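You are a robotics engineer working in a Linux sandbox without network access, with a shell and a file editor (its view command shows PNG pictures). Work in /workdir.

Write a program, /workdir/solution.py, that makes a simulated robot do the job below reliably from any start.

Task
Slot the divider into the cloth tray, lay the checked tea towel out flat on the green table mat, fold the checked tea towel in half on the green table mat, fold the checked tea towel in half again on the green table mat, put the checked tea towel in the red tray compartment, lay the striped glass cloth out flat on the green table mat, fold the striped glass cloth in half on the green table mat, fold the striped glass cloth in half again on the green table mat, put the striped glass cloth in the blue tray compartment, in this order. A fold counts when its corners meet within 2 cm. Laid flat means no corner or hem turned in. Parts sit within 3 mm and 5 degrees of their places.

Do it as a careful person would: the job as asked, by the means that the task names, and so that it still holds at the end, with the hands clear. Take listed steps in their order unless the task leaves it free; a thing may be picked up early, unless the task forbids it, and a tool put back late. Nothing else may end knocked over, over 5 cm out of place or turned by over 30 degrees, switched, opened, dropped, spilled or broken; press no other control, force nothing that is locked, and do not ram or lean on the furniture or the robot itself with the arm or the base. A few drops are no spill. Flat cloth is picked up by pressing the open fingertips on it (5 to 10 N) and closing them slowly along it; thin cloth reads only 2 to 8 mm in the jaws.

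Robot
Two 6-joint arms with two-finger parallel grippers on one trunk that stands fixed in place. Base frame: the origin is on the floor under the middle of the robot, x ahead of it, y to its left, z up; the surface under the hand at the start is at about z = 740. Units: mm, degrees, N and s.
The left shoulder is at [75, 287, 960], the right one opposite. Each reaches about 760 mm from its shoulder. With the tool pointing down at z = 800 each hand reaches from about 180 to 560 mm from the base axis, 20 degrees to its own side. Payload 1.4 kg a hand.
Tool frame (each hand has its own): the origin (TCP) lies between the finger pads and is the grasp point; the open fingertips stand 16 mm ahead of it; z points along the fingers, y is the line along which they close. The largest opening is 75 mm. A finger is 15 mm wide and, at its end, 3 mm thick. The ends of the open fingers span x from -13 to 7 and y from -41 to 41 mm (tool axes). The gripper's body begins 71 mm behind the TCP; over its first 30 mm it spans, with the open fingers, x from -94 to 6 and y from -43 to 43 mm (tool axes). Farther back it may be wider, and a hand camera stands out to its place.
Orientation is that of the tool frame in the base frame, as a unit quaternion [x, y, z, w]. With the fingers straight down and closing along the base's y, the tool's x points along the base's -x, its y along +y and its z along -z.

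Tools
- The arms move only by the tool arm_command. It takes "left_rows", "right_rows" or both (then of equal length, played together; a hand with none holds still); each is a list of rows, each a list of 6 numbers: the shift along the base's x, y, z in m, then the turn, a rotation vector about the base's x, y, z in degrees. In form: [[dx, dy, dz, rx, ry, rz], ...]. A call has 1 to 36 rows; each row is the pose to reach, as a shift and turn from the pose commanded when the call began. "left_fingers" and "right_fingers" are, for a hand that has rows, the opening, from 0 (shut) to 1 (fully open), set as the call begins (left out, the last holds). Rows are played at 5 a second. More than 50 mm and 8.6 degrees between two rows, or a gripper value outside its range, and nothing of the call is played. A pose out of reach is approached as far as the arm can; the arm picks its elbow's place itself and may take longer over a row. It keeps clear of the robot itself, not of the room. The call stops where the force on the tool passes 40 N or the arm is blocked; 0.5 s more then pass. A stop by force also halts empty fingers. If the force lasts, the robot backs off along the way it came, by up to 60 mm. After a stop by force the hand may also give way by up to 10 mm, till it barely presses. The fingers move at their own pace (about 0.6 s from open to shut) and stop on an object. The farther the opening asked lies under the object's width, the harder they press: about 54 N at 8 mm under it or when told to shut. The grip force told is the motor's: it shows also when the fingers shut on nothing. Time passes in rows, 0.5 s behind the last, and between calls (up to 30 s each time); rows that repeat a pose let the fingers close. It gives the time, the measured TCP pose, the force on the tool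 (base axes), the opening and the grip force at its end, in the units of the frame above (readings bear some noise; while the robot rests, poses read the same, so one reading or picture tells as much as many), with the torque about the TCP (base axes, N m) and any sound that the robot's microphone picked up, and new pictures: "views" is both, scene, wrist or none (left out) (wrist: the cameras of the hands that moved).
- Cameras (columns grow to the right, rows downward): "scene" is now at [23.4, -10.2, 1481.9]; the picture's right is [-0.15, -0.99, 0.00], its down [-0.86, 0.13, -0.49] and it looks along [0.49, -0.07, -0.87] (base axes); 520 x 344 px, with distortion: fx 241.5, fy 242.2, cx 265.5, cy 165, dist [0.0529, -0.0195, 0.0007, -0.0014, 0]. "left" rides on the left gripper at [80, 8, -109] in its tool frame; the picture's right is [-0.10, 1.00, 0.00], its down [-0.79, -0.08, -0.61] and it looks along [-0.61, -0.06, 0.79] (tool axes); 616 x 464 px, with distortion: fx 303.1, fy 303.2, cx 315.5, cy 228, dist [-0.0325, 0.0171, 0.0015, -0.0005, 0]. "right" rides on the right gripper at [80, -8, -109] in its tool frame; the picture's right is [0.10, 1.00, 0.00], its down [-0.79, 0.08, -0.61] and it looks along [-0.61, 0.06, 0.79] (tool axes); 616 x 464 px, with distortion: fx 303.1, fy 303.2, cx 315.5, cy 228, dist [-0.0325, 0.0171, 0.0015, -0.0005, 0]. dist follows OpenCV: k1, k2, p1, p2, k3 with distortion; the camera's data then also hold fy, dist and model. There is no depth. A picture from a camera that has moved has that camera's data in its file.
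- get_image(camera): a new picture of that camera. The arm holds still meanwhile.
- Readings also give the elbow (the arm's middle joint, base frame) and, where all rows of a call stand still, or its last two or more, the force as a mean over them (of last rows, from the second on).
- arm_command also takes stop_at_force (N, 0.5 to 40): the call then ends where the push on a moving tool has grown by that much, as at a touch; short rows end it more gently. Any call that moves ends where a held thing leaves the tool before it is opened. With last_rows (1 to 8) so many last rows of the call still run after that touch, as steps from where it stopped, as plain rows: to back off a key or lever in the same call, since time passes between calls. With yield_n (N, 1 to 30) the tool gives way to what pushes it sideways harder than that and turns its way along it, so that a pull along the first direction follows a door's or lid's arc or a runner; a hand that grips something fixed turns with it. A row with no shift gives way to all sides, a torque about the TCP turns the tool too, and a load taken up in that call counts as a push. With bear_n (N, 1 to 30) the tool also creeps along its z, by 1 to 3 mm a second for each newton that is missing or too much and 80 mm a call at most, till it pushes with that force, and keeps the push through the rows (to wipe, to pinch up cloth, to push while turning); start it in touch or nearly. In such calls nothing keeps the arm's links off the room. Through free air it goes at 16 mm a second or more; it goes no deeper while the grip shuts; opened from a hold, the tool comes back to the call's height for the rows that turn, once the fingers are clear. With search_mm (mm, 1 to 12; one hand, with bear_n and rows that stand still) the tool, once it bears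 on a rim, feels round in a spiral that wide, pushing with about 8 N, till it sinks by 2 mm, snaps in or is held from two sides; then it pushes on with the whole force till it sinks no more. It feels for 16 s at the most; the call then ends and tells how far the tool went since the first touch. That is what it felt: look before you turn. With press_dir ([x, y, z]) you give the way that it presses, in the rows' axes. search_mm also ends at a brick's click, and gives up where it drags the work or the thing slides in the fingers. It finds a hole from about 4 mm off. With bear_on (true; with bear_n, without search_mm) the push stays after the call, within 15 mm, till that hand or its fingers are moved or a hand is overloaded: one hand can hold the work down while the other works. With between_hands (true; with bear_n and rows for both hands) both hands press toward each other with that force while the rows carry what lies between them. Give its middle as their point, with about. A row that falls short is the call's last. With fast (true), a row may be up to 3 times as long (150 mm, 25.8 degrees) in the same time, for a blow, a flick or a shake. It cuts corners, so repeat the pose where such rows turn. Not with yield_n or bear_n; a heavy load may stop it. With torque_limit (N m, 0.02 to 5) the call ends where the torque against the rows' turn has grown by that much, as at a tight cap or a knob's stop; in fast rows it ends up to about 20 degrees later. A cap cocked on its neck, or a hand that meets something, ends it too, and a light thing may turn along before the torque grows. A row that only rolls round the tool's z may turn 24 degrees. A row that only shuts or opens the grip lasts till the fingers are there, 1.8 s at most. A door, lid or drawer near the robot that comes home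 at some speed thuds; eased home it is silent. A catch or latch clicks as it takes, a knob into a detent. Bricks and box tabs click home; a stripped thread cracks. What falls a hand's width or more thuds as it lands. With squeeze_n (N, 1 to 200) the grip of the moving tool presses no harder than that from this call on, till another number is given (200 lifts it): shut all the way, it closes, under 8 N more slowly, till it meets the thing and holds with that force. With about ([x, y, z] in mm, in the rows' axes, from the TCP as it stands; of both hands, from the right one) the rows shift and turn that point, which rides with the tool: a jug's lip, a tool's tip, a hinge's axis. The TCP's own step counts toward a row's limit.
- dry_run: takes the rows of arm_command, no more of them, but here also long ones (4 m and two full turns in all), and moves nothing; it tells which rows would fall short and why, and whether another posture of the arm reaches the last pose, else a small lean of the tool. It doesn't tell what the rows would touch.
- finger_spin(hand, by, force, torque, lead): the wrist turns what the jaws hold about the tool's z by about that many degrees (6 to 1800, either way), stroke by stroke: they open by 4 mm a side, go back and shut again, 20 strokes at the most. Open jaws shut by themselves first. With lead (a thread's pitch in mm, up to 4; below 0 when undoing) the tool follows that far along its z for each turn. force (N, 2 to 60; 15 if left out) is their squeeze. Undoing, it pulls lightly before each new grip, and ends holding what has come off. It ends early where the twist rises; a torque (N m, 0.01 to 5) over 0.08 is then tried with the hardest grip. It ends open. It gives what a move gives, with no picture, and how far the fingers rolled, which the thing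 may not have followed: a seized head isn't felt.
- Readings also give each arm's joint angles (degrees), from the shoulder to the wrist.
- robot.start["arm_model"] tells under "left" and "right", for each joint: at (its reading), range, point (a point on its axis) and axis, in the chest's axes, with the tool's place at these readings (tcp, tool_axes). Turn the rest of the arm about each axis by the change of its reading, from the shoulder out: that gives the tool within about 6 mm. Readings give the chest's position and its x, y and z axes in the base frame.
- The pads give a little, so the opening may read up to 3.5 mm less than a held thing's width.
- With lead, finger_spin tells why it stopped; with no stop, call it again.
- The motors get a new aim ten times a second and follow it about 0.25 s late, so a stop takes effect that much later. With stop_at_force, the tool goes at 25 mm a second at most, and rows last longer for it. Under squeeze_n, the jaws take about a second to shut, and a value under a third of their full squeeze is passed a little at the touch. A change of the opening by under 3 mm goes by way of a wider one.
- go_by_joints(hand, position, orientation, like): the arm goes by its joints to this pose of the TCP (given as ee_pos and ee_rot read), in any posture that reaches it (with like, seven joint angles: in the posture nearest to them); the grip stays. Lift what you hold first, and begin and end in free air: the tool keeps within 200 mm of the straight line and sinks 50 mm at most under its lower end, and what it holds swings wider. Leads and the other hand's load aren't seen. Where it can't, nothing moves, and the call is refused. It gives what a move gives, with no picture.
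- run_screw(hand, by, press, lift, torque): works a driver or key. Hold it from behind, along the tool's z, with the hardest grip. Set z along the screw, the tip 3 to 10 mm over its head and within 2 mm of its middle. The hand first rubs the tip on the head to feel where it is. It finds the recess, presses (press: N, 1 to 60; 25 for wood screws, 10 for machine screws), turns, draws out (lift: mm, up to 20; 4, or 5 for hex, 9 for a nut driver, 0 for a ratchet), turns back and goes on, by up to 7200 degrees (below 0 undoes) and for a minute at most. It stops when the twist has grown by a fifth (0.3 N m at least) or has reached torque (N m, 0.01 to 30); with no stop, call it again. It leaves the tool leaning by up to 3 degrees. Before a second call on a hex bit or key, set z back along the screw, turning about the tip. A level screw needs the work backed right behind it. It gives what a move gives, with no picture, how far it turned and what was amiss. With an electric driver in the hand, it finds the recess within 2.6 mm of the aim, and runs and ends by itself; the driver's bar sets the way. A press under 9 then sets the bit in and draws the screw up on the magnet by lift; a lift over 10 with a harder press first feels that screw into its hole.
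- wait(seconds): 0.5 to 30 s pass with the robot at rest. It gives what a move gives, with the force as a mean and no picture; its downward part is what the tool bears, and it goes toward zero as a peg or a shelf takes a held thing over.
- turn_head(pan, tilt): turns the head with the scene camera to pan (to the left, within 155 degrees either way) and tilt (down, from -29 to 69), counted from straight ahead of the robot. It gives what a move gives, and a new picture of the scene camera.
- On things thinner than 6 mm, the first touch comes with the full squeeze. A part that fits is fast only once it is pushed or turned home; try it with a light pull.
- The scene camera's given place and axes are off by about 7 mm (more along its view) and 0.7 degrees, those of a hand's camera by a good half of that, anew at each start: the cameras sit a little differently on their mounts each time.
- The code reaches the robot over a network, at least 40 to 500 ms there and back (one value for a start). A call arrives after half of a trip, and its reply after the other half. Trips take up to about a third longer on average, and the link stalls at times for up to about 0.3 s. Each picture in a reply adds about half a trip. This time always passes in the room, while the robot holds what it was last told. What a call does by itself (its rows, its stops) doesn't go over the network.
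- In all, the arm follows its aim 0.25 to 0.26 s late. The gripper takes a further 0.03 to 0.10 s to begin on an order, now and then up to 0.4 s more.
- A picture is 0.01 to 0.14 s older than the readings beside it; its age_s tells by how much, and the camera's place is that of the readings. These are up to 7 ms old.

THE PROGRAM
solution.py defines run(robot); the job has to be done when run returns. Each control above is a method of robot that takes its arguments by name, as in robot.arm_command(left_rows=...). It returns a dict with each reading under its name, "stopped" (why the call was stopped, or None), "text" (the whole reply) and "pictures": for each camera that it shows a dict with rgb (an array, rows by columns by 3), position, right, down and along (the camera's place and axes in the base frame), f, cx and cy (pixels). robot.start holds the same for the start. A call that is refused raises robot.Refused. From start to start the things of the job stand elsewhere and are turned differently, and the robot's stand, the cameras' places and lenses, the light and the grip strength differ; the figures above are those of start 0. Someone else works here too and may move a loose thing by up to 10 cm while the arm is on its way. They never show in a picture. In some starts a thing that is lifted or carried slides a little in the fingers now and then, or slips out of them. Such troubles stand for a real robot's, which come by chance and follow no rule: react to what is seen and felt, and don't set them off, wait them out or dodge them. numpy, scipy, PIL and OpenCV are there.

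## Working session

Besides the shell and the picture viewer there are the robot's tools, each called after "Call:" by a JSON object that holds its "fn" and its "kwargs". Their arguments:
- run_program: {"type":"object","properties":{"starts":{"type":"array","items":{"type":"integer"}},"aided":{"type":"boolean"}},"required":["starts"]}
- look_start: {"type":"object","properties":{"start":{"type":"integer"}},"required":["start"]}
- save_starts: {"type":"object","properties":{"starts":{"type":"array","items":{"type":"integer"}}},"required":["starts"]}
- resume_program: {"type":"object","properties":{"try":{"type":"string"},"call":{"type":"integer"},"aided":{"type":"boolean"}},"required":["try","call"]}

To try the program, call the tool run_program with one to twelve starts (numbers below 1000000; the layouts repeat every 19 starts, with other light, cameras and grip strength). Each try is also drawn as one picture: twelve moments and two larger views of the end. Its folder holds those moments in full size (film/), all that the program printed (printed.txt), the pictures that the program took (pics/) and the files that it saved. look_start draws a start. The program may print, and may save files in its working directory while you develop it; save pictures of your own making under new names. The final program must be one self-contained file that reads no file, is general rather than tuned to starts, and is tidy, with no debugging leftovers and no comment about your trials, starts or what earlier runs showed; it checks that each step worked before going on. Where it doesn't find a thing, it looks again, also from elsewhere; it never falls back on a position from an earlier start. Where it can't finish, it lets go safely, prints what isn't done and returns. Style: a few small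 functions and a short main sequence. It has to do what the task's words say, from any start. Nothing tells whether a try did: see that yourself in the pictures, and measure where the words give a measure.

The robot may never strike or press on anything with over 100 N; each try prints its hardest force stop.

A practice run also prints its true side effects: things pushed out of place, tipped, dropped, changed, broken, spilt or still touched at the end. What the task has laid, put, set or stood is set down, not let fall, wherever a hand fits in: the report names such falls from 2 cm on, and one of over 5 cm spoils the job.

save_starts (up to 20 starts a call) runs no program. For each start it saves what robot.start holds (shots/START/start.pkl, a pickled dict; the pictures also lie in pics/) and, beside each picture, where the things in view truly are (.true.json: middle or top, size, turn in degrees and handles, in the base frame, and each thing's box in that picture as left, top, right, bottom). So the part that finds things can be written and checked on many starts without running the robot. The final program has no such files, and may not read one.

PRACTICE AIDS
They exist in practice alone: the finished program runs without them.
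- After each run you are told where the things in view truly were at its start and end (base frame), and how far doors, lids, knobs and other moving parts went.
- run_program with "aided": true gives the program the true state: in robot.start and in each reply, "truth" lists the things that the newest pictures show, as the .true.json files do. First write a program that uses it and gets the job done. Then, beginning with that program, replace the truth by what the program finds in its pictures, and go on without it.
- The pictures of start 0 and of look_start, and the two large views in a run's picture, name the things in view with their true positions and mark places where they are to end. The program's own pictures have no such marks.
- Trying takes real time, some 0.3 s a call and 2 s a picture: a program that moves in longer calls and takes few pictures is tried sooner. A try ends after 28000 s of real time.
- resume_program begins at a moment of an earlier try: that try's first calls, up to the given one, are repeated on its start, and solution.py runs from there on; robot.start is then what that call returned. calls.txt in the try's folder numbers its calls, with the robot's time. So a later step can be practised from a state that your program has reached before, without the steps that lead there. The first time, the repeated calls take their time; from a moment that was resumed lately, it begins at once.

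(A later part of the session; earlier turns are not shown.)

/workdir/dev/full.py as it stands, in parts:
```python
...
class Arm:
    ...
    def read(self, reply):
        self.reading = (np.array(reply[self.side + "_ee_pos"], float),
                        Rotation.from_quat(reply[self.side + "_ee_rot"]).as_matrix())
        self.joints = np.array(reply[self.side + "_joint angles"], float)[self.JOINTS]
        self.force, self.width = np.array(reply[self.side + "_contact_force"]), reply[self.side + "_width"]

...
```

```bash
cd /workdir && cat dev/dbg.py; cat dev/exp.py; nproc
```

```text
import pickle, sys, os, time, cv2, numpy as np
np.set_printoptions(precision=1,suppress=True,linewidth=200)
class Proxy:
    def __init__(s,robot,d): s._r=robot; s._d=d; s.start=robot.start; s.Refused=robot.Refused
    def __getattr__(s,n):
        f=getattr(s._r,n)
        def g(**k):
            s._d.n+=1
            if time.time()-s._d.t0>getattr(s._d,'cap',1e9): raise TimeoutError('cap')
            r=f(**k)
            if 't' in r: s._d.t=r['t']
            if r.get('truth'): s._d.truth.update({t['name']:t for t in r['truth']})
            return r
        return g
class Dbg:
    def __init__(s): s.n=0; s.t=0; s.truth={}; s.f=None; s.t0=time.time(); s.k=0
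    def wrap(s,robot):
        s.f=open('log.txt','w'); s.truth.update({t['name']:t for t in robot.start.get('truth',[])}); return Proxy(robot,s)
    def say(s,*a):
        print(f'[{s.n} {s.t:.0f}s]',*[np.round(x,2) if isinstance(x,float) else x for x in a],file=s.f or sys.stdout,flush=True)
    def keep(s,name,o):
        if s.f: pickle.dump(o,open(f'k_{name}.pkl','wb'))
    def img(s,name,rgb):
        if s.f: cv2.imwrite(f'x_{s.n:03d}_{name}.png',np.ascontiguousarray(rgb[...,::-1]))
        else: s.last=rgb
    def moved(s,rig,arms,reply):
        k=2
        while sys._getframe(k).f_code.co_name in('move','carry','go','<lambda>'): k+=1
        who=sys._getframe(k).f_code.co_name
        if who in('grip','park','jump'): who=sys._getframe(k+1).f_code.co_name+'.'+who
        s.say('  .',who,*[f"|{a.side[0]} {a.pose[0]} e{a.pose[0]-a.aim[0]} Fz{a.force[2]:.0f} w{a.width} t{np.degrees(a.pose[1][2,1]):.1f}" for a in arms],reply['stopped'] or '')
        extra=[l for l in reply['text'].split('\n') if not l.startswith(('left_','right_','chest','head','t:','stops so')) and 'joints allow' not in l]
        if extra: s.say('    !',extra)
    def view(s,rig,name,view):
        if not s.f: return
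        pickle.dump(dict(view.__dict__,truth=dict(s.truth),mat=rig.mat),open(f'v_{s.n:03d}_{name}.pkl','wb')); s.img(name,view.rgb)
        c=[f"{n[:7]} {np.array(t['corners']).astype(int).tolist()} top {t['top_z']}" for n,t in s.truth.items() if 'corners' in t and n[:7] in getattr(s,'watch','checked striped')]
        if c: s.say('  pic',name,*c)
    def gaps(s,dye):
        t=s.truth.get({'red':'checked tea towel','blue':'striped glass cloth'}[dye])
        if not t: return ''
        c=np.array(t['corners'])[:,:2]; d=np.linalg.norm(c[:,None]-c,axis=2)
        pr=min((((0,1),(2,3)),((0,3),(1,2))),key=lambda p:d[p[0]]+d[p[1]])
        return f"TRUE pairs {[(c[a]-c[b]).astype(int).tolist() for a,b in pr]} all {d.max():.0f} top {t['top_z']} c {c.astype(int).tolist()}"
    def box(s,view,rays,corners):
        im=np.ascontiguousarray(view.rgb.copy())
        for i in range(8):
            for j in (1,2,4):
                if not i&j: cv2.polylines(im,[np.round(view.pixels(np.linspace(corners[i],corners[i+j],12))*16).astype(np.int32)],False,(0,255,255),1,cv2.LINE_8,4)
        for u,v in view.pixels(view.place+100*rays@view.axes.T).round().astype(int): im[v%im.shape[0],u%im.shape[1]]=(255,0,255)
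        s.img('box',im)
    def mark(s,rig,name,**more):
        rig.take(rig.robot.wait(seconds=.5))
        st=dict(arms=[dict(a.__dict__) for a in rig.arms],rig={k:v for k,v in rig.__dict__.items() if k not in('robot','arms','left','right')},n=s.n,more=more,t=s.t)
        pickle.dump(st,open(f'm_{name}.pkl','wb')); s.say('MARK',name,'call',s.n,f'real {time.time()-s.t0:.0f}')
    def resume(s,robot,G,run,name):
        st=pickle.load(open(f'/workdir/runs/{run}/m_{name}.pkl','rb'))
        rig=G['Rig'].__new__(G['Rig']); rig.robot=s.wrap(robot); rig.__dict__.update(st['rig']); s.n=st['n']; s.t=st['t']
        s.say('resume',robot.start.get('t'),st['t'],robot.start.get('left_ee_pos'),st['arms'][0]['reading'][0],robot.start.get('right_ee_pos'),st['arms'][1]['reading'][0])
        rig.arms=tuple(G['Arm'].__new__(G['Arm']) for _ in range(2))
        for a,d in zip(rig.arms,st['arms']): a.push=0.; a.adrift=False; a.__dict__.update(d)
        rig.left,rig.right=rig.arms; s.more=st['more']
        return rig
DBG=Dbg()
def topview(view,z=741,res=1.5,box=(250,880,-300,450)):
    X,Y=np.meshgrid(np.arange(box[1],box[0],-res),np.arange(box[3],box[2],-res),indexing='ij')
    uv=view.pixels(np.c_[X.ravel(),Y.ravel(),np.full(X.size,z)]).reshape(*X.shape,2).astype(np.float32)
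    im=cv2.remap(view.rgb,uv[...,0],uv[...,1],cv2.INTER_CUBIC)
    for x in range(300,box[1],100):
        for y in range(-600,box[3],100):
            u,v=int((box[3]-y)/res),int((box[1]-x)/res); cv2.drawMarker(im,(u,v),(0,0,0),0,5)
    return im
Dbg.top=lambda s,view,name='top',**k: s.img(name,topview(view,**k))
Dbg.shot=lambda s,rig,arm=None: rig.look(arm)
def variant(n,tag):
    for k in range(1000):
        try: os.close(os.open(f'/workdir/dev/lock/{tag}_{k}',os.O_CREAT|os.O_EXCL)); return k%n
        except FileExistsError: pass
Dbg.variant=lambda s,n,tag: variant(n,tag)
Dbg.hook=lambda s,*a: None

def wtops(s,rig,name,c,rx=190,ry=150,res=1.):
    ims=[]
    for a in rig.arms:
        v=rig.look(a); im=topview(v,z=743,res=res,box=(int(c[0])-rx,int(c[0])+rx,int(c[1])-ry,int(c[1])+ry))
        for b in rig.arms:
            p=b.pose[0]+b.pose[1]@np.array([7,0,16.]); cv2.drawMarker(im,(int((int(c[1])+ry-p[1])/res),int((int(c[0])+rx-p[0])/res)),(255,255,0),1,9)
        ims.append(im)
    s.img(name,np.hstack(ims))
Dbg.wtops=wtops
Dbg.o=[1,1,0,0]; Dbg.yaw1=-10
import dbg
SIZES={'red':(300,400),'blue':(280,280)}
def cu_pose(arm,xy,d,lo=-20):
    for lean in range(lo,60,4):
        ax=facing(arm.bearing(xy),lean); cam=ax@arm.mount[1]
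        place=at(xy,MAT_Z)-cam@unit([0,-0.26,1])*d-ax@arm.mount[0]
        if arm.reaches(place,ax): break
    return place,ax
def over(rig,xy,name,arm=None,r=135,d=340,res=1.):
    arm=arm or rig.right
    rig.play({arm:[raised(arm.aim,40),cu_pose(arm,xy,d)]},hold=2,fingers={arm:75},speed=240)
    rx,ry=np.broadcast_to(r,2)
    DBG.top(rig.look(arm),name,res=res,z=745,box=(int(xy[0])-rx,int(xy[0])+rx,int(xy[1])-ry,int(xy[1])+ry))
def begin(robot):
    rig=Rig(DBG.wrap(robot)); DBG.watch=''
    rig.park(wide=True); find_mat(rig)
    for a in rig.arms: calibrate(rig,a); rig.park(wide=True)
    DBG.mark(rig,'cal'); return rig
def guarded(f):
    def g(robot):
        try: f(robot)
        except Exception:
            import traceback; DBG.say('CRASH',traceback.format_exc()[-900:])
    return g
def crop(rig,name,box=(170,50,380,230)):
    v=rig.look(); DBG.img(name,cv2.resize(v.rgb[box[1]:box[3],box[0]:box[2]],None,fx=1.6,fy=1.6,interpolation=cv2.INTER_CUBIC))
def report(name,shape,size):
    c,short=shape.fit(size); out=(np.abs((shape.border-c.mean(0))@np.array([towards(yaw_of(c)),towards(yaw_of(c)+90)]).T)-np.divide(size,2)).max(0)
    DBG.say('FOLD',name,f'area {shape.area/np.prod(size):.2f}',short.max(1),'out',out,sides_of(shape.corners),c.mean(0),yaw_of(c)); return c
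def both(rig,name):
    DBG.img(name,np.hstack([rig.look(a).rgb[0:400,130:500] for a in rig.arms]))
def corner_cu(rig,xy,name,L=None):
    L=L or rig.left; rig.play({L:[raised(L.aim,40),cu_pose(L,xy,200,-22)]},hold=2,fingers={L:75},speed=240)
    DBG.top(rig.look(L),name,res=.5,z=744,box=(int(xy[0])-45,int(xy[0])+35,int(xy[1])-40,int(xy[1])+40))
def all3(rig,name):
    ims=[rig.look(a).rgb for a in rig.arms]; v=rig.look(); h=cv2.resize(v.rgb[30:250,130:380],None,fx=464/220,fy=464/220,interpolation=cv2.INTER_CUBIC)
    DBG.img(name,np.hstack(ims+[h[:464]]))
def folded(rig,colour,shape,size):
    n='half' if size[1]>240 else 'quarter'
    q=report(n,shape,size)
    if n=='half':
        over(rig,q.mean(0),'half',rig.left,(125,175),420,1.2); corner_cu(rig,q[1],'hcl'); rig.park(); corner_cu(rig,q[0],'hcr',rig.right)
    else: over(rig,q.mean(0),'quarter',rig.left); corner_cu(rig,shape.corners[1],'corner')
    rig.park(); DBG.mark(rig,n+colour)
def turned(rig,colour,shape,size):
    n='turned' if size[1]>240 else 'hturned'; report(n,shape,size); DBG.top(rig.look(),n,res=1.6,box=(280,740,-230,200)); DBG.mark(rig,n+colour)
def corner(plan,mask,guess,c):
    im=plan.rgb.copy(); im[mask^ndi.binary_erosion(mask)]=(0,255,255)
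    for p,col in ((guess,(0,0,0)),(c,(255,255,0))):
        if p is not None: cv2.drawMarker(im,tuple(int(v) for v in ((p-plan.origin)/plan.step)[::-1]),col,0,7)
    DBG.img('target',im[::-1,::-1])
DBG.turned=turned; DBG.corner=corner; DBG.spoke=.7; DBG.o=[6,0]
def back(robot):
    import glob,pickle
    def cost(f):
        st=pickle.load(open(f,'rb'))
        return abs(st['t']*.984-robot.start['t'])/3+sum(np.abs(a['reading'][0]-robot.start[a['side']+'_ee_pos']).sum() for a in st['arms'])
    f=min(glob.glob('/workdir/runs/04[7-9]*/m_*.pkl')+glob.glob('/workdir/runs/0[5-9]*/m_*.pkl')+glob.glob('/workdir/runs/1*/m_*.pkl'),key=cost)
    run,name=f.split('/')[-2],f.split('/')[-1][2:-4]
    rig=DBG.resume(robot,globals(),run,name); DBG.say('FROM',run,name,cost(f)); print(run,name); DBG.watch=''; return rig,name
def fresh(rig,robot):
    for a in rig.arms: a.read(robot.start); a.told,a.aim,a.push,a.adrift=a.reading,a.pose,0.,True
DBG.folded=folded; DBG.over=over; DBG.both=both; DBG.all3=all3; DBG.watch=''; DBG.crop=crop
DBG.sc=[]; DBG.pics=(1,3)
def scooped(rig,spots):
    k=len(DBG.sc); DBG.sc.append(np.vstack([rig.look(x).rgb[70:270,205:425] for x in spots]) if k in DBG.pics else None)
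    out=[]
    for x in spots:
        p,ax=x.pose; t=p+ax@TIP-ax[:,1]*np.sign(ax[2,1])*x.width/2; out.append(np.r_[t[:2]-spots[x],t[2]-741,x.width])
    DBG.say('SP',*out)
    if k==6: DBG.img('scoop',np.hstack([i for i in DBG.sc if i is not None])); DBG.sc=[]
def landed(rig):
    DBG.say('LAND',*[f'{x.pose[0]-x.aim[0]} {x.width}' for x in rig.arms])
    DBG.img('landed',np.hstack([rig.look(x).rgb[70:270,205:425] for x in rig.arms]))
DBG.scooped=scooped; DBG.landed=landed

def spreaded(rig,colour,shape,size):
    report('spread',shape,size); DBG.top(rig.look(),'spread',res=1.6,box=(280,740,-230,200))
def put(rig,place,yaw,colour):
    over(rig,place,'put'); xy=place+62*towards(yaw)+(92 if colour=='red' else 65)*towards(yaw+90); R=rig.right
    rig.play({R:[raised(R.aim,10),cu_pose(R,xy,240,-22)]},hold=2,speed=240)
    DBG.top(rig.look(R),'pcorner',res=.5,z=750,box=(int(xy[0])-45,int(xy[0])+35,int(xy[1])-40,int(xy[1])+40))
DBG.spreaded=spreaded; DBG.put=put

def slid(rig,shape):
    corner_cu(rig,shape.corners[1],'scorner',rig.right); rig.park()
DBG.slid=slid
2
```

```bash
cd /workdir && for d in runs/089_*; do echo "== ${d##*t}"; grep -hE "JUTS|JUT |MISHAP|FOLD h?turned" $d/log.txt | sed -E 's/^\[[0-9]+ [0-9]+s\] //; s/  */ /g; s/\[ /[/g; s/ \]/]/g; s/JUT .*/|/; s/JUTS //; s/MISHAP.*/M/; s/FOLD (\w+).*/\1/; s/\.[0-9]*//g' | tr '\n' ' '; echo; done
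```

```text
== 266
turned [-31 -42] 1 15 [21 26] -0 -1 [21 24] -0 -0 | | hturned [-33 -33] 0 0 [32 26] 1 0 [29 24] 1 -0 [29 23] 1 -0 [29 24] 1 -0 [30 23] 2 0 | | [-45 -48] 3 25 [25 21] 2 -0 [24 21] 2 0 | | hturned [-40 -33] -0 -3 [33 25] 3 5 [33 25] 5 6 
== 267
turned [-38 -39] 0 18 [15 25] -1 -0 [21 23] -0 1 | | hturned [-37 -38] 0 -1 [31 35] -0 1 [32 28] 0 3 [31 27] 0 5 [30 26] 0 5 [31 25] 0 6 | | [-48 -52] 2 22 [22 24] 1 1 [22 24] 1 0 | | hturned 
== 268
turned [-39 -22] -1 11 [21 25] -0 -0 [22 24] -0 2 | | hturned [-54 -28] -3 -11 [37 34] 2 17 [27 28] -1 -6 [22 24] -1 -7 | | M [23 38] -3 -12 [27 37] -2 -7 [23 32] -3 -8 [24 33] -3 -8 [24 33] -3 -9 [25 34] -3 -8 M [25 34] -3 -7 [23 34] -3 -8 [25 36] -3 -8 [25 34] -3 -6 [25 35] -3 -7 [25 35] -3 -6 M [26 35] -2 -5 [23 33] -3 -5 [23 33] -3 -6 [24 34] -3 -7 [25 34] -3 -6 [23 33] -3 -7 
== 269
turned [-34 -46] 1 15 [19 26] -1 -3 [20 23] -0 -1 | | hturned [-29 -35] 0 -3 [27 35] -2 1 [24 26] -1 1 [24 27] -1 5 [25 26] -2 -0 | | [-47 -48] 1 21 [25 25] 1 1 [22 24] 1 0 | | 
== 270
M turned [-34 -37] -0 10 [18 24] -0 -4 [19 22] -0 0 | | hturned [-48 -34] -6 -33 [26 25] -1 7 [23 23] -1 7 | | [-50 -48] 0 29 [24 22] 2 1 [21 22] 1 0 | | hturned [-23 -36] 0 -7 [24 32] -4 -4 [24 31] -4 -4 [24 32] -3 -5 [25 32] -3 -1 [25 32] -3 -2 M [24 31] -3 -5 
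== 271
turned [-36 -37] -1 7 [20 25] -0 3 [21 21] -0 5 | | hturned [-34 -40] -0 -2 [29 26] -0 6 [27 24] -0 3 [27 24] 0 8 | | [-46 -49] 2 29 [24 24] 0 -6 [21 22] 0 -3 | | hturned [-30 -32] -2 -4 [27 25] -1 1 [24 23] -1 0 | | 
== 272
turned [-28 -34] 1 15 [17 21] -0 -0 | | M [18 21] -0 -1 | | M [18 21] -0 -1 | | M [18 21] -0 -1 | | M [-45 -44] 1 31 [23 26] -0 -1 [22 24] 0 -0 | | hturned [-36 -36] -0 0 [33 30] -1 -2 [28 27] -0 1 [27 27] -1 0 [28 27] -2 -3 [26 28] -1 -0 | | 
== 273
turned [-29 -29] -2 11 [20 25] -2 -0 [21 23] -2 -0 | | hturned [-37 -33] -2 -9 [30 24] -0 7 [27 22] -0 7 [28 23] -0 8 | | [-44 -47] 1 25 [22 24] -0 -3 [22 24] -0 -3 | | 
== 274
turned [-32 -46] -0 15 [19 27] -2 -4 [19 24] -2 -3 [20 23] -2 -2 | | hturned [-39 -39] -0 -0 [33 30] 0 3 [29 26] 0 3 [28 26] -0 3 [27 24] -0 3 | | [-43 -53] 3 22 [26 25] 0 -3 M [-61 -44] -1 25 [28 23] 2 4 M [28 23] 1 0 M [-55 -50] -0 27 [22 25] 0 2 M 
== 275
turned [-43 -41] -1 16 [16 26] -2 -2 [23 24] -0 2 [20 24] -1 1 | | hturned [-35 -37] 0 0 [29 29] -1 0 [24 24] -0 2 [26 24] -0 0 | | [-44 -52] 3 22 [24 24] -0 -4 [20 25] -0 -3 M [20 26] -1 -7 [23 26] -0 -2 M [23 26] -0 -5 [21 27] -0 -3 [20 27] -0 -5 [24 27] 0 -2 M [23 27] -0 -6 [23 27] -1 -5 [24 27] 0 -2 [20 27] -0 -5 
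== 276
M turned [-39 -41] 0 15 [24 22] 0 -1 | | hturned [-31 -39] 0 0 [27 32] -1 -0 [25 28] -0 0 [25 28] -1 0 [26 29] -1 -0 [25 29] -0 -0 | | M M M 
== 277
turned [-36 -46] 1 18 [19 23] -2 -5 | | hturned [-35 -42] 0 -2 [27 29] -1 2 [26 26] -1 2 [26 25] -1 3 [26 25] -0 1 | | [-60 -50] -1 22 [24 22] 1 4 | | hturned [-33 -45] 0 -2 [22 31] -3 -0 [22 30] -3 -3 [23 30] -3 -3 [24 30] -2 -0 [24 31] -2 -0 M [25 31] -2 -1 [25 30] -2 -0 [25 30] -2 -0 
```

```bash
cd /workdir && python3 dev/sheet.py 089 hcl:0:1 hcr:0:1 corner:0:1 scorner:0:1 pcorner:0:1 hcl:1:1 hcr:1:1
```

```text
(no output)
```

View /workdir/v.png

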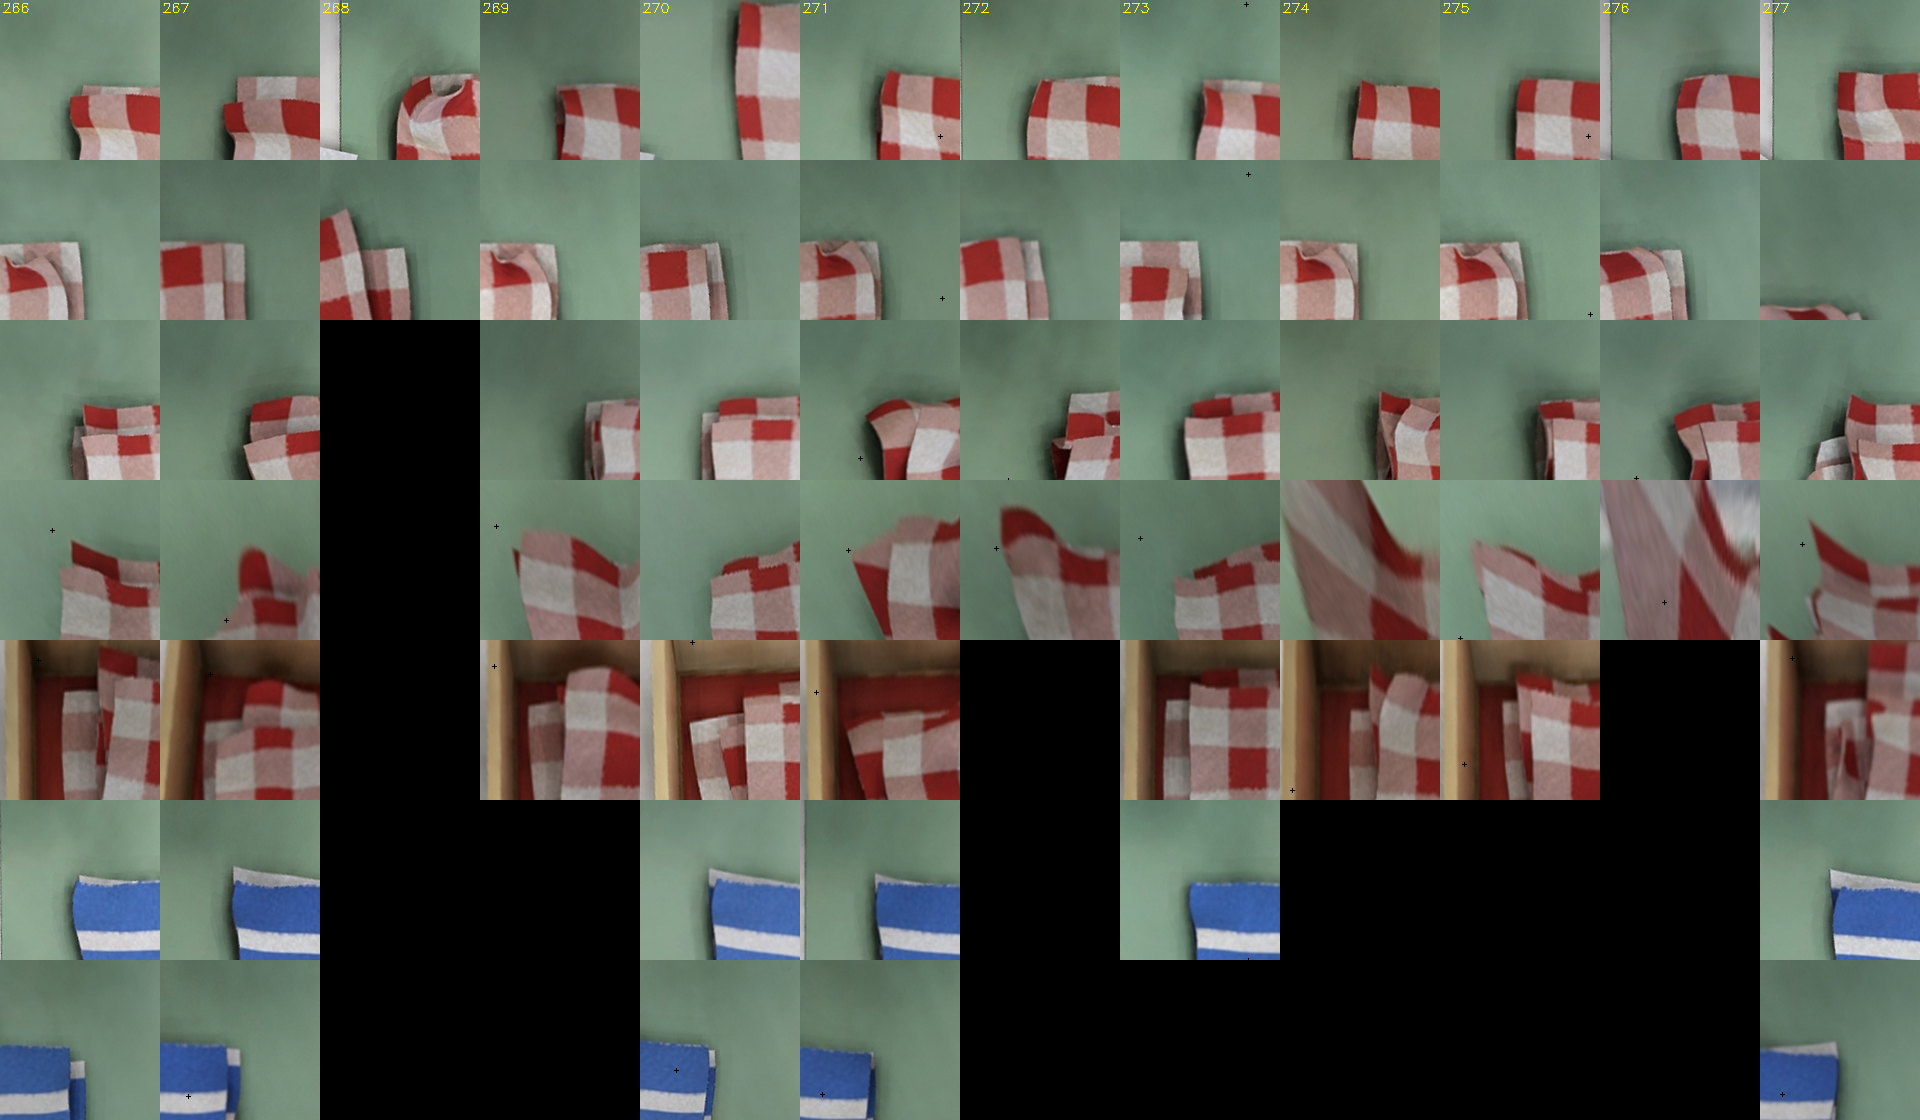

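```bash
cd /workdir && grep -n "JUTS" runs/089_start277/log.txt | tail -9 | head -3; awk '/FOLD hturned/{c++} c==2' runs/089_start277/log.txt | head -32 | sed -E 's/  */ /g' | cut -c1-190
```

```text
332:[345 544s] JUTS [-33.  -45.4] 0.75 -2.98
339:[352 556s] JUTS [22.6 31.6] -3.81 -0.06
346:[359 567s] JUTS [22.7 30.4] -3.88 -3.29
[343 543s] FOLD hturned area 1.05 [4.5 4.5 3.8 3.8] out [9.7 4.3] [140.4 283.9 145.3 280. ] [457.4 -11.9] -0.94
[345 544s] MARK hturnedblue call 345 real 1651
[345 544s] JUTS [-33. -45.4] 0.75 -2.98
[346 547s] . touch |l [375.9 44.8 783.7] e[ 2.3 -0.3 2.4] Fz3 w8.5 t-16.8 |r [386.8 -59. 783.2] e[ 0.2 -0. 1.9] Fz1 w7.7 t16.8 
[347 549s] . touch |l [375.1 44.2 766.4] e[ 1.5 -0.9 2.1] Fz-0 w8.5 t-16.8 |r [387.5 -59. 765.9] e[ 0.9 -0. 1.6] Fz1 w7.7 t16.6 
[348 550s] . touch |l [372.9 45.8 760.7] e[ 0.9 -0.2 2.4] Fz8 w8.4 t-16.5 |r [386.3 -59.5 759.9] e[ 0.5 -0.7 1.6] Fz6 w7.7 t16.6 
[349 552s] . stroke |l [315.5 38.1 761.1] e[12.9 -6.4 4.8] Fz6 w8.3 t-18.3 |r [321.2 -60.2 759.9] e[15.3 6.8 3.6] Fz5 w7.6 t18.7 
[350 553s] . stroke |l [315.3 38.1 799.3] e[-0.2 0. -1.8] Fz-1 w8.3 t-18.2 |r [321. -60.4 797.2] e[-0.2 -0.2 -2.7] Fz-2 w8.1 t18.5 
[351 556s] . see.park |l [323.1 355.9 959.8] e[-0.9 -0.2 -0.2] Fz-1 w8.3 t-0.3 |r [ 322.8 -356.4 960.4] e[-1.2 -0.2 0.4] Fz0 w8.1 t-0.0 
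[352 556s] JUTS [22.6 31.6] -3.81 -0.06
[353 559s] . touch |l [316.7 28.5 782.6] e[0.8 0.2 1.3] Fz1 w8.3 t-16.8 |r [312.5 -58.4 783.6] e[ 1. -0. 2.3] Fz2 w8.1 t16.8 
[354 560s] . touch |l [317. 28.6 765.2] e[1.1 0.2 0.9] Fz1 w8.3 t-16.7 |r [312. -57.3 766.4] e[0.5 1.1 2.1] Fz-2 w8.1 t16.8 
[355 562s] . touch |l [315.5 28.9 761.2] e[0.6 0.8 2.9] Fz6 w8.2 t-16.3 |r [311.7 -60.5 760.1] e[ 0.7 -1. 1.8] Fz7 w7.9 t16.4 
[356 563s] . stroke |l [315.3 28.8 761.1] e[1.2 0.5 4.8] Fz8 w8.2 t-16.4 |r [326.5 -58.1 759.8] e[-8. 0.1 3.5] Fz5 w7.9 t16.8 
[357 564s] . stroke |l [315.1 28.7 799.3] e[-0.2 -0.1 -1.8] Fz-1 w8.3 t-16.4 |r [326.2 -58.4 798.8] e[-0.4 -0.3 -1. ] Fz-1 w7.8 t16.8 
[358 567s] . see.park |l [324.1 355.3 959.1] e[ 0.1 -0.8 -0.9] Fz-0 w8.3 t-0.1 |r [ 324.6 -355.2 960.1] e[0.6 0.9 0.1] Fz-1 w7.8 t0.3 
[359 567s] JUTS [22.7 30.4] -3.88 -3.29
[360 570s] . touch |l [317.7 35.9 782.5] e[1.9 0.1 1.2] Fz3 w8.3 t-16.7 |r [313.1 -60. 783.5] e[ 0.4 -0.4 2.2] Fz3 w7.8 t16.8 
[361 572s] . touch |l [317.5 35.3 765.3] e[ 1.6 -0.5 1. ] Fz1 w8.3 t-16.7 |r [313.8 -59.3 766.5] e[1.1 0.2 2.2] Fz0 w7.8 t16.8 
[362 573s] . touch |l [315.9 36.5 761.1] e[1.8 0.2 2.8] Fz7 w8.2 t-16.6 |r [310.9 -61. 760.1] e[-0.6 -1.2 1.8] Fz5 w7.7 t16.3 
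[363 574s] . stroke |l [315.9 36.4 761.1] e[1.8 0.6 4.8] Fz8 w8.2 t-16.7 |r [326.1 -59. 759.7] e[-8.5 0.3 3.4] Fz6 w8.0 t17.1 
[364 575s] . stroke |l [315.6 35.7 799.2] e[-0.4 -0.7 -1.9] Fz-0 w8.3 t-16.7 |r [325.1 -59.4 798.2] e[-1. -0.3 -1.5] Fz-1 w7.9 t17.1 
[365 578s] . see.park |l [323.8 354.8 959.2] e[-0.2 -1.3 -0.8] Fz0 w8.3 t-0.2 |r [ 323.1 -356.1 959.6] e[-0.9 0.1 -0.4] Fz2 w7.9 t0.2 
[366 578s] JUTS [23.1 30.4] -3.66 -3.79
[367 582s] . touch |l [317.5 35.6 782.7] e[ 2. -0.5 1.4] Fz2 w8.3 t-16.7 |r [313.5 -58. 783.2] e[0.8 0.4 1.9] Fz1 w7.9 t16.8 
[368 583s] . touch |l [317.3 34.5 765.8] e[ 1.8 -1.5 1.5] Fz1 w8.3 t-16.8 |r [314.3 -57.6 766. ] e[1.6 0.8 1.7] Fz1 w7.9 t16.8 
[369 584s] . touch |l [316.6 37.6 760.8] e[ 3. -0. 2.5] Fz8 w8.0 t-16.8 |r [311.6 -60.1 760.1] e[ 0.6 -1. 1.8] Fz5 w7.8 t16.4 
[370 585s] . stroke |l [316. 36.8 760.9] e[-0.2 0.7 4.6] Fz7 w8.1 t-16.7 |r [326.2 -58.4 760. ] e[-8.4 -0.2 3.7] Fz6 w7.7 t16.8 
[371 586s] . stroke |l [315.4 35.5 798.9] e[-0.6 -1.3 -2. ] Fz-3 w8.2 t-16.5 |r [324.9 -59.2 798.8] e[-1.2 -0.7 -1.2] Fz-2 w7.9 t16.8 
[372 589s] . see.park |l [324. 354.6 957.7] e[ 0. -1.5 -2.3] Fz0 w8.2 t0.0 |r [ 323.7 -355.1 960.3] e[-0.3 1. 0.3] Fz1 w7.9 t0.2 
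[373 589s] JUTS [24.1 30.8] -2.95 -0.63
[374 593s] . touch |l [316.9 30. 783.4] e[2. 0.2 2.1] Fz1 w8.2 t-16.4 |r [313.7 -57.2 784. ] e[ 1.8 -0.1 2.7] Fz0 w7.9 t16.8 
```

```bash
cd /workdir && grep -B14 -m1 "MISHAP" runs/089_start272/log.txt | sed -E 's/  */ /g' | cut -c1-330; echo; grep -B8 -m1 "MISHAP" runs/089_start274/log.txt | sed -E 's/  */ /g' | cut -c1-430; echo;  grep -B4 "MISHAP" runs/089_start275/log.txt | sed -E 's/  */ /g' | cut -c1-430
```

```text
[119 200s] . stroke |l [312.4 119.7 797.4] e[-0.4 0.3 -1.8] Fz-2 w8.2 t-0.2 |r [ 313.2 -133.3 797.5] e[-1.5 -0. -1.6] Fz-3 w7.4 t-0.9 
[120 203s] . see.park |l [324.7 356.3 958.4] e[ 0.7 0.1 -1.6] Fz1 w8.2 t0.1 |r [ 323.2 -357.5 961. ] e[-0.8 -1.4 1. ] Fz-2 w7.4 t-0.1 
[121 203s] JUTS [17.7 21.4] -0.01 -0.85
[121 203s] JUT 17.73 [280.2 119.6] [545.6 141.6]
[121 203s] JUT 21.43 [ 285.4 -138.3] [ 549.5 -161.8]
[122 205s] . scoop.grip |l [324.8 356.1 958.4] e[ 0.8 -0.1 -1.6] Fz0 w71.7 t0.1 |r [ 323.4 -357.4 961.1] e[-0.6 -1.3 1.1] Fz0 w72.2 t0.0 
[123 205s] GRIP left (40, 0)
[125 205s] GRIP right (46, 0)
[126 211s] . scoop |l [298.1 155.8 784.5] e[ 2.9 -0.3 0.8] Fz2 w71.7 t28.9 |r [ 304.9 -174.6 783.1] e[ 0.9 -0.4 1.1] Fz1 w72.2 t-25.6 
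[126 211s] SP [-3.7 43.3 10.8 71.7] [ -4.4 -44.4 10.9 72.2]
[127 213s] . scoop |l [292. 145.1 740.1] e[0. 0. 0.] Fz-1 w71.7 t31.4 |r [ 308. -165. 742.9] e[0. 0. 0.] Fz-1 w72.2 t-30.1 stopped in row 7 (right hand): the force on the tool passed its limit at 40 N (the readings are from after the stop); the commanded pose is now the measured one
[127 213s] ! ['stopped in row 7 (right hand): the force on the tool passed its limit at 40 N (the readings are from after the stop); the commanded pose is now the measured one']
[127 213s] SP [ -7.2 33.8 -35. 71.7] [ 3.1 -36.7 -31.7 72.2]
[128 215s] . scoop |l [337.2 174.5 864.6] e[ 1.2 -0.7 0.1] Fz-0 w62.1 t14.2 |r [ 342.8 -193.1 860. ] e[-2. 0.8 -2.4] Fz-1 w62.4 t-9.8 
[128 215s] MISHAP fold_at_edge stopped in row 7 (right hand): the force on the tool passed its limit at 40 N (the readings are from after the stop); the commanded pose is now the measured one

[298 558s] . touch |l [382.7 84.2 767.8] e[ 1.4 -0.2 2.8] Fz0 w8.0 t0.0 |r [ 388.6 -136.9 767. ] e[0.8 0.9 2. ] Fz2 w7.4 t0.2 
[299 560s] . touch |l [380.5 84.5 759.2] e[ 0.6 -0.1 0.2] Fz4 w7.8 t-0.0 |r [ 387.9 -137.7 758.8] e[ 0.9 1. -0.2] Fz4 w7.4 t0.1 
[300 562s] . stroke |l [312. 110. 759.2] e[ 9.5 -6. 2.2] Fz6 w7.9 t-0.2 |r [ 309.6 -111.3 759.4] e[10.1 2.6 2.4] Fz6 w7.4 t0.0 
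[301 564s] . stroke |l [312.8 110.8 797.7] e[ 0.7 0.8 -1.5] Fz-1 w7.9 t-0.1 |r [ 307.4 -111.5 797.9] e[-2.2 -0.3 -1.5] Fz-1 w7.4 t-0.1 
[302 566s] . see.park |l [322.4 355.7 959.9] e[-1.6 -0.5 -0.1] Fz-2 w7.9 t0.0 |r [ 323.6 -357.3 959.2] e[-0.4 -1.2 -0.8] Fz1 w7.4 t-0.1 
[303 566s] JUTS [26.7 25.5] 0.76 -3.23
[304 569s] . touch |l [308.3 100.1 831.4] e[0. 0. 0.] Fz2 w7.9 t-0.0 |r [ 308.9 -114.2 838.5] e[0. 0. 0.] Fz-0 w7.4 t0.2 
[304 569s] ! ['right hand out of reach, approached as far as the arm can: row 8 (row 8: the arm would meet the other arm; short by 10.0 mm and 2.0 degrees)']
[304 569s] MISHAP fold_at_edge out of reach

[313 583s] . stroke |l [310.2 101.9 757.7] e[ 2.6 -0.8 0.7] Fz4 w8.2 t0.1 |r [ 322.1 -106.2 758.9] e[-5.7 -2.1 1.9] Fz5 w8.0 t0.1 
[313 583s] ! ['the right forearm leant on something, up to 7 N']
[314 584s] . stroke |l [307. 104.6 769.8] e[0. 0. 0.] Fz-3 w8.2 t0.1 |r [ 321.5 -107.3 782.7] e[0. 0. 0.] Fz-4 w8.0 t0.2 
[314 584s] ! ['left hand out of reach, approached as far as the arm can: row 2 (row 2: the arm would meet the other arm; short by 10.0 mm and 0.0 degrees)']
[314 584s] MISHAP fold_at_edge out of reach
--
[326 607s] . see.park |l [323. 357.9 958.4] e[-1.2 1.8 -1.6] Fz-2 w7.4 t0.2 |r [ 323.1 -356.5 958.7] e[-1.1 -0.4 -1.3] Fz-2 w8.5 t0.1 
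[327 607s] JUTS [23.3 26.8] -0.2 -2.2
[328 610s] . touch |l [306. 104.5 824.8] e[0. 0. 0.] Fz0 w7.4 t-0.4 |r [ 307.4 -107.6 823.3] e[0. 0. 0.] Fz-1 w8.5 t0.3 stopped in row 10 (right hand): the arm was blocked; the commanded pose is now the measured one
[328 610s] ! ['the left forearm leant on something, up to 10 N', 'stopped in row 10 (right hand): the arm was blocked; the commanded pose is now the measured one']
[328 610s] MISHAP fold_at_edge stopped in row 10 (right hand): the arm was blocked; the commanded pose is now the measured one
--
[357 659s] . see.park |l [323.9 359.1 961.5] e[-0.3 3. 1.5] Fz-3 w7.5 t0.1 |r [ 321. -354.9 958.2] e[-3.2 1.2 -1.8] Fz-0 w7.6 t-0.2 
[358 659s] JUTS [24.4 27.3] 0.31 -2.74
[359 663s] . touch |l [307.2 103.4 823.9] e[0. 0. 0.] Fz-0 w7.5 t-0.3 |r [ 308.2 -108.2 826.1] e[0. 0. 0.] Fz-0 w7.6 t0.4 stopped in row 10 (right hand): the arm was blocked (forearm on the other arm); the commanded pose is now the measured one
[359 663s] ! ['left hand out of reach, approached as far as the arm can: row 9 (row 9: the arm would meet the other arm; short by 8.0 mm and 0.0 degrees)', 'the right forearm leant on something, up to 14 N', 'stopped in row 10 (right hand): the arm was blocked (forearm on the other arm); the commanded pose is now the measured one']
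[359 663s] MISHAP fold_at_edge stopped in row 10 (right hand): the arm was blocked (forearm on the other arm); the commanded pose is now the measured one
```

```bash
cd /workdir && cat dev/seq.py; ls runs/089_start277/ | grep -E "top" | tail -12 | tr '\n' ' '; python3 - <<'E'
import cv2,glob,numpy as np
rows=[]
for s,ns in ((277,(341,352,359,366,373)),(266,None),(267,None),(268,None)):
    d=f'/workdir/runs/089_start{s}/'
    L=open(d+'log.txt').read().split('\n')
    k=[i for i,l in enumerate(L) if 'FOLD hturned' in l][-1 if s in(277,) else 0]
    ns=[int(l[1:].split()[0]) for l in L[k:] if 'JUTS' in l]
    if s==268: ns=ns[4:]
    fs=sorted(glob.glob(d+'x_*_top.png'))
    ims=[]
    for n in ns[:6]:
        f=[f for f in fs if int(f.split('/')[-1][2:5])<=n][-1]
        im=cv2.imread(f)[70:,130:310]; ims.append(cv2.resize(im,None,fx=1.5,fy=1.5,interpolation=cv2.INTER_CUBIC)[-270:])
    rows.append(np.hstack(ims))
cv2.imwrite('/workdir/v.png',np.vstack(rows))
E
```

```text
import cv2,glob,numpy as np,re,sys
# seq.py RUN start:fromregex:count[:skip] ... rows of the head's plan pictures with the step that followed
rows=[]
for a in sys.argv[2:]:
    s,rx,n,*skip=a.split(':'); d=glob.glob(f'/workdir/runs/{sys.argv[1]}_start{s}')[0]; L=open(d+'/log.txt').read().split('\n')
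    c0=next(int(l[1:].split()[0]) for l in L if re.search(rx,l)); fs=[f for f in sorted(glob.glob(d+'/x_*_top.png'),key=lambda f:int(f.split('x_')[-1].split('_')[0])) if int(f.split('x_')[-1].split('_')[0])>=c0]
    fs=fs[int(skip[0]) if skip else 0:][:int(n)]; ims=[]
    for f in fs:
        c=int(f.split('x_')[-1].split('_')[0]); im=cv2.resize(cv2.imread(f)[40:,40:],None,fx=.57,fy=.57,interpolation=cv2.INTER_AREA)
        nxt=next((m[2] for l in L if (m:=re.match(r'\[(\d+) \S+   \. (\w+)',l)) and int(m[1])>c and m[2] not in('touch','pinch','see')),'')
        cv2.putText(im,f'{s} {c} {nxt}',(2,12),0,.42,(0,255,255),1); ims.append(im)
    while len(ims)%10: ims.append(ims[0]*0)
    rows+=[np.hstack(ims[i:i+10]) for i in range(0,len(ims),10)]
cv2.imwrite('/workdir/v.png',np.vstack(rows))
x_303_top.png x_327_top.png x_343_top.png x_352_top.png x_359_top.png x_366_top.png x_373_top.png x_380_top.png x_387_top.png x_391_top.png x_398_top.png x_405_top.png 
```

View /workdir/v.png

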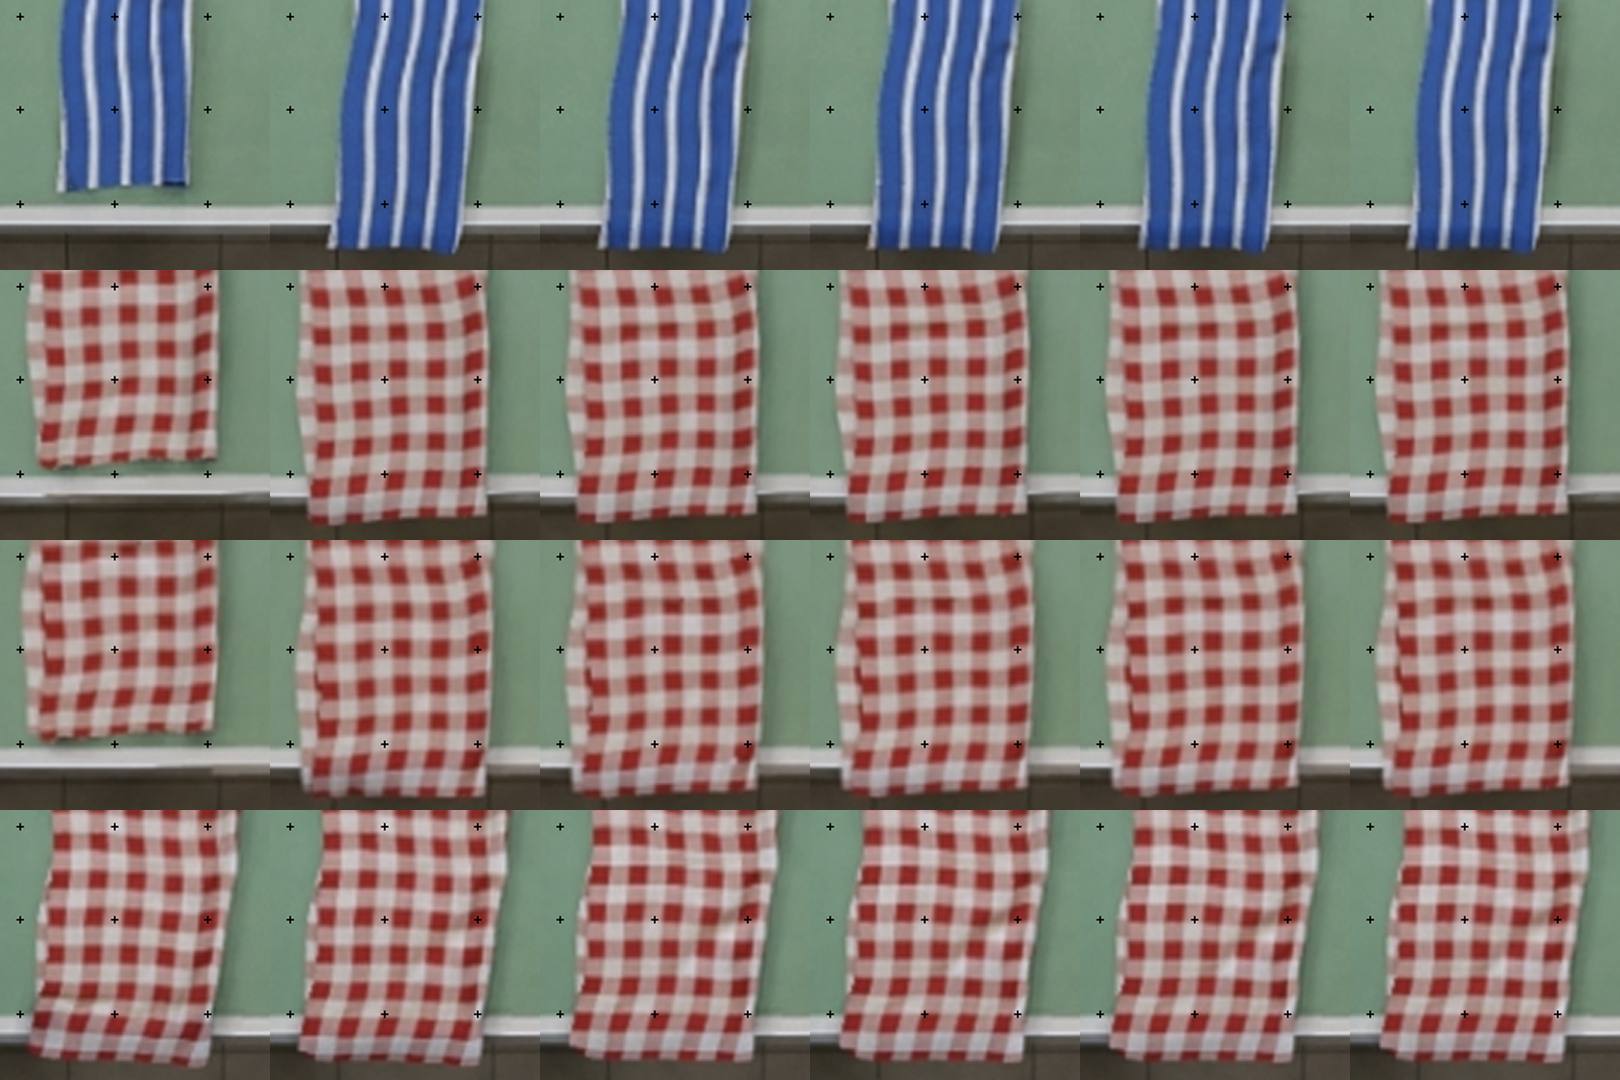

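```bash
cd /workdir && cat dev/p3_cloth.py
```

```text
# ---------------------------------------------------------------- seeing cloth

FAR, NEAR = [1, 0], [2, 3]                          # pairs of corners, the left one first


def closed(mask, radius):
    return ndi.distance_transform_edt(ndi.distance_transform_edt(~mask) <= radius) > radius


def cloth_mask(plan, mat, colour):
    """The cloth of that colour: on the mat all that is not green, beside it what its pattern spans."""
    beside_tray = (plan.places - mat[0]) @ unit(mat[1] - mat[0]) > -30
    own = blobs(dyed(plan.rgb, colour) & beside_tray, 60 / plan.step ** 2)
    other = blobs(dyed(plan.rgb, "blue" if colour == "red" else "red") & beside_tray, 60 / plan.step ** 2)
    mask = closed(own, 24 / plan.step) | within(mat, plan.places, 4) & ~is_green(plan.rgb) & plan.seen
    if other.any():
        mask &= ndi.distance_transform_edt(~own) < ndi.distance_transform_edt(~other)
    labels, count = ndi.label(ndi.binary_opening(mask, iterations=2))
    votes = np.bincount(labels[own], minlength=count + 2)[1:]
    return ndi.binary_fill_holes(labels == 1 + votes.argmax()) if votes.max() * plan.step ** 2 > 1500 else None


def four_corners(border):
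    """The widest quadrangle within a border, anticlockwise, with blurred corners sharpened."""
    hull = cv2.convexHull(border.astype(np.float32))[:, 0].astype(float)
    cross = hull[:, None, 0] * hull[:, 1] - hull[:, None, 1] * hull[:, 0]
    areas = cross[:, :, None] + cross[None] + cross.T[:, None]
    i, j = np.unravel_index(np.ptp(areas, axis=2).argmax(), cross.shape)
    corners = hull[[i, areas[i, j].argmin(), j, areas[i, j].argmax()]]
    sharp = corners.copy()
    for k, corner in enumerate(corners):
        distances, lines = np.linalg.norm(border - corner, axis=1), []
        sides = [unit(corners[(k + turn_by) % 4] - corner) for turn_by in (-1, 1)]
        for side, other in (sides, sides[::-1]):
            run = border[(distances > 10) & (distances < 45) & ((border - corner) @ (side - other) > 0)]
            if len(run) > 5:
                normal = np.linalg.svd(run - run.mean(0))[2][1]
                lines.append(np.r_[normal, normal @ run.mean(0)])
        if len(lines) == 2:
            meeting = np.linalg.lstsq(np.array(lines)[:, :2], np.array(lines)[:, 2], rcond=None)[0]
            if np.linalg.norm(meeting - corner) < 8:
                sharp[k] = meeting
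    return sharp


def matched(corners, goal):
    """The corners in the order of the goal's."""
    return max((np.roll(corners, k, 0) for k in range(4)), key=lambda c: ((c - c.mean(0)) * (goal - goal.mean(0))).sum())


def yaw_of(corners):
    return heading(corners[0] + corners[1] - corners[2] - corners[3] - left_of(corners[1] + corners[2] - corners[0] - corners[3]))


def sides_of(corners):
    """Lengths of the far, left, near and right sides."""
    return np.linalg.norm(np.roll(corners, -1, 0) - corners, axis=1)


def cloth_end(view, start, way, floor):
    """How far from the start the cloth gives way to the floor's colour."""
    steps = np.arange(0, 60, 0.5)
    change = view.colours(start + steps[:, None] * way, MAT_Z + 2) - floor
    contrast = np.linalg.norm(change, axis=1) + np.ptp(change, axis=1)
    first = 1 + np.argmax(np.r_[contrast[1:] < 38, True])
    return steps[np.flatnonzero(contrast[:first] >= contrast[max(first - 12, 0):first].max() / 2)[-1]]


class Shape:
    """A cloth's outline on the table; its corners run anticlockwise from the far right one."""

    def __init__(self, plan, mask, mat):
        self.border, self.area = plan.border(mask), mask.sum() * plan.step ** 2
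        self.middle, self.on_mat = plan.places[mask].mean(0), within(mat, plan.places[mask]).mean()
        self.corners = matched(four_corners(self.border), mat)

    def depths(self, points):
        """How far the points lie inside the outline."""
        return np.array([cv2.pointPolygonTest(self.border.astype(np.float32), tuple(map(float, p)), True) for p in points])

    def fit(self, size):
        """The rectangle of that size that hugs the outline best, and by how much each side falls short of it."""
        def outside(pose):
            local = (self.border[::3] - pose[:2]) @ np.array([towards(pose[2]), towards(pose[2] + 90)]).T
            return (np.abs(local) - np.divide(size, 2)).max(1)

        pose = least_squares(lambda x: np.where((d := outside(x)) > 0, d, -3 * np.log1p(np.abs(d) / 3)),
                             np.r_[self.corners.mean(0), yaw_of(self.corners)], diff_step=None, x_scale=[1, 1, 0.3]).x
        corners = rectangle(pose, pose[2], size)
        return corners, np.array([-self.depths(np.linspace(corners[k], corners[(k + 1) % 4], 25)) for k in range(4)])

    def matches(self, size, slack):
        corners, short = self.fit(size)
        return short.max() < slack and within(corners, self.border, -slack).all()

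    def span(self, a, b):
        """Where the line through two points leaves the cloth."""
        along = unit(b - a)
        reach = ((self.border - a) @ along)[np.abs((self.border - a) @ left_of(along)) < 10]
        if len(reach) == 0:
            raise Mishap("the cloth does not lie where it should")
        return a + along * (reach.min() + 2), a + along * (reach.max() - 2)

    def find_hem(self, view, edge):
        """Measures anew, against the floor, the near corners that jut over the table's edge."""
        point, ahead = edge[0], towards(edge[1])
        if ((self.border - point) @ ahead).min() > 8:
            return
        sides = self.span(point + 32 * ahead, point + 32 * ahead - left_of(ahead))
        for near, far, side, sign in zip(NEAR, FAR, sides, (1, -1)):
            along = unit(self.corners[far] - side)
            outward = sign * left_of(along)
            if (self.span(side - 20 * outward, side - 20 * outward + along)[0] - point) @ ahead < 8:
                lines = side - 32 * along - np.arange(10, 30, 2)[:, None] * outward
                floor = np.median(view.colours(lines - 60 * along, MAT_Z), axis=0)
                corner = side - (32 + np.median([cloth_end(view, start, -along, floor) for start in lines])) * along
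                shift = cloth_end(view, corner + 5 * along - 25 * outward, outward, floor) - 25
                self.corners[near] = corner + (shift if -12 < shift < 3 else -4) * outward
```

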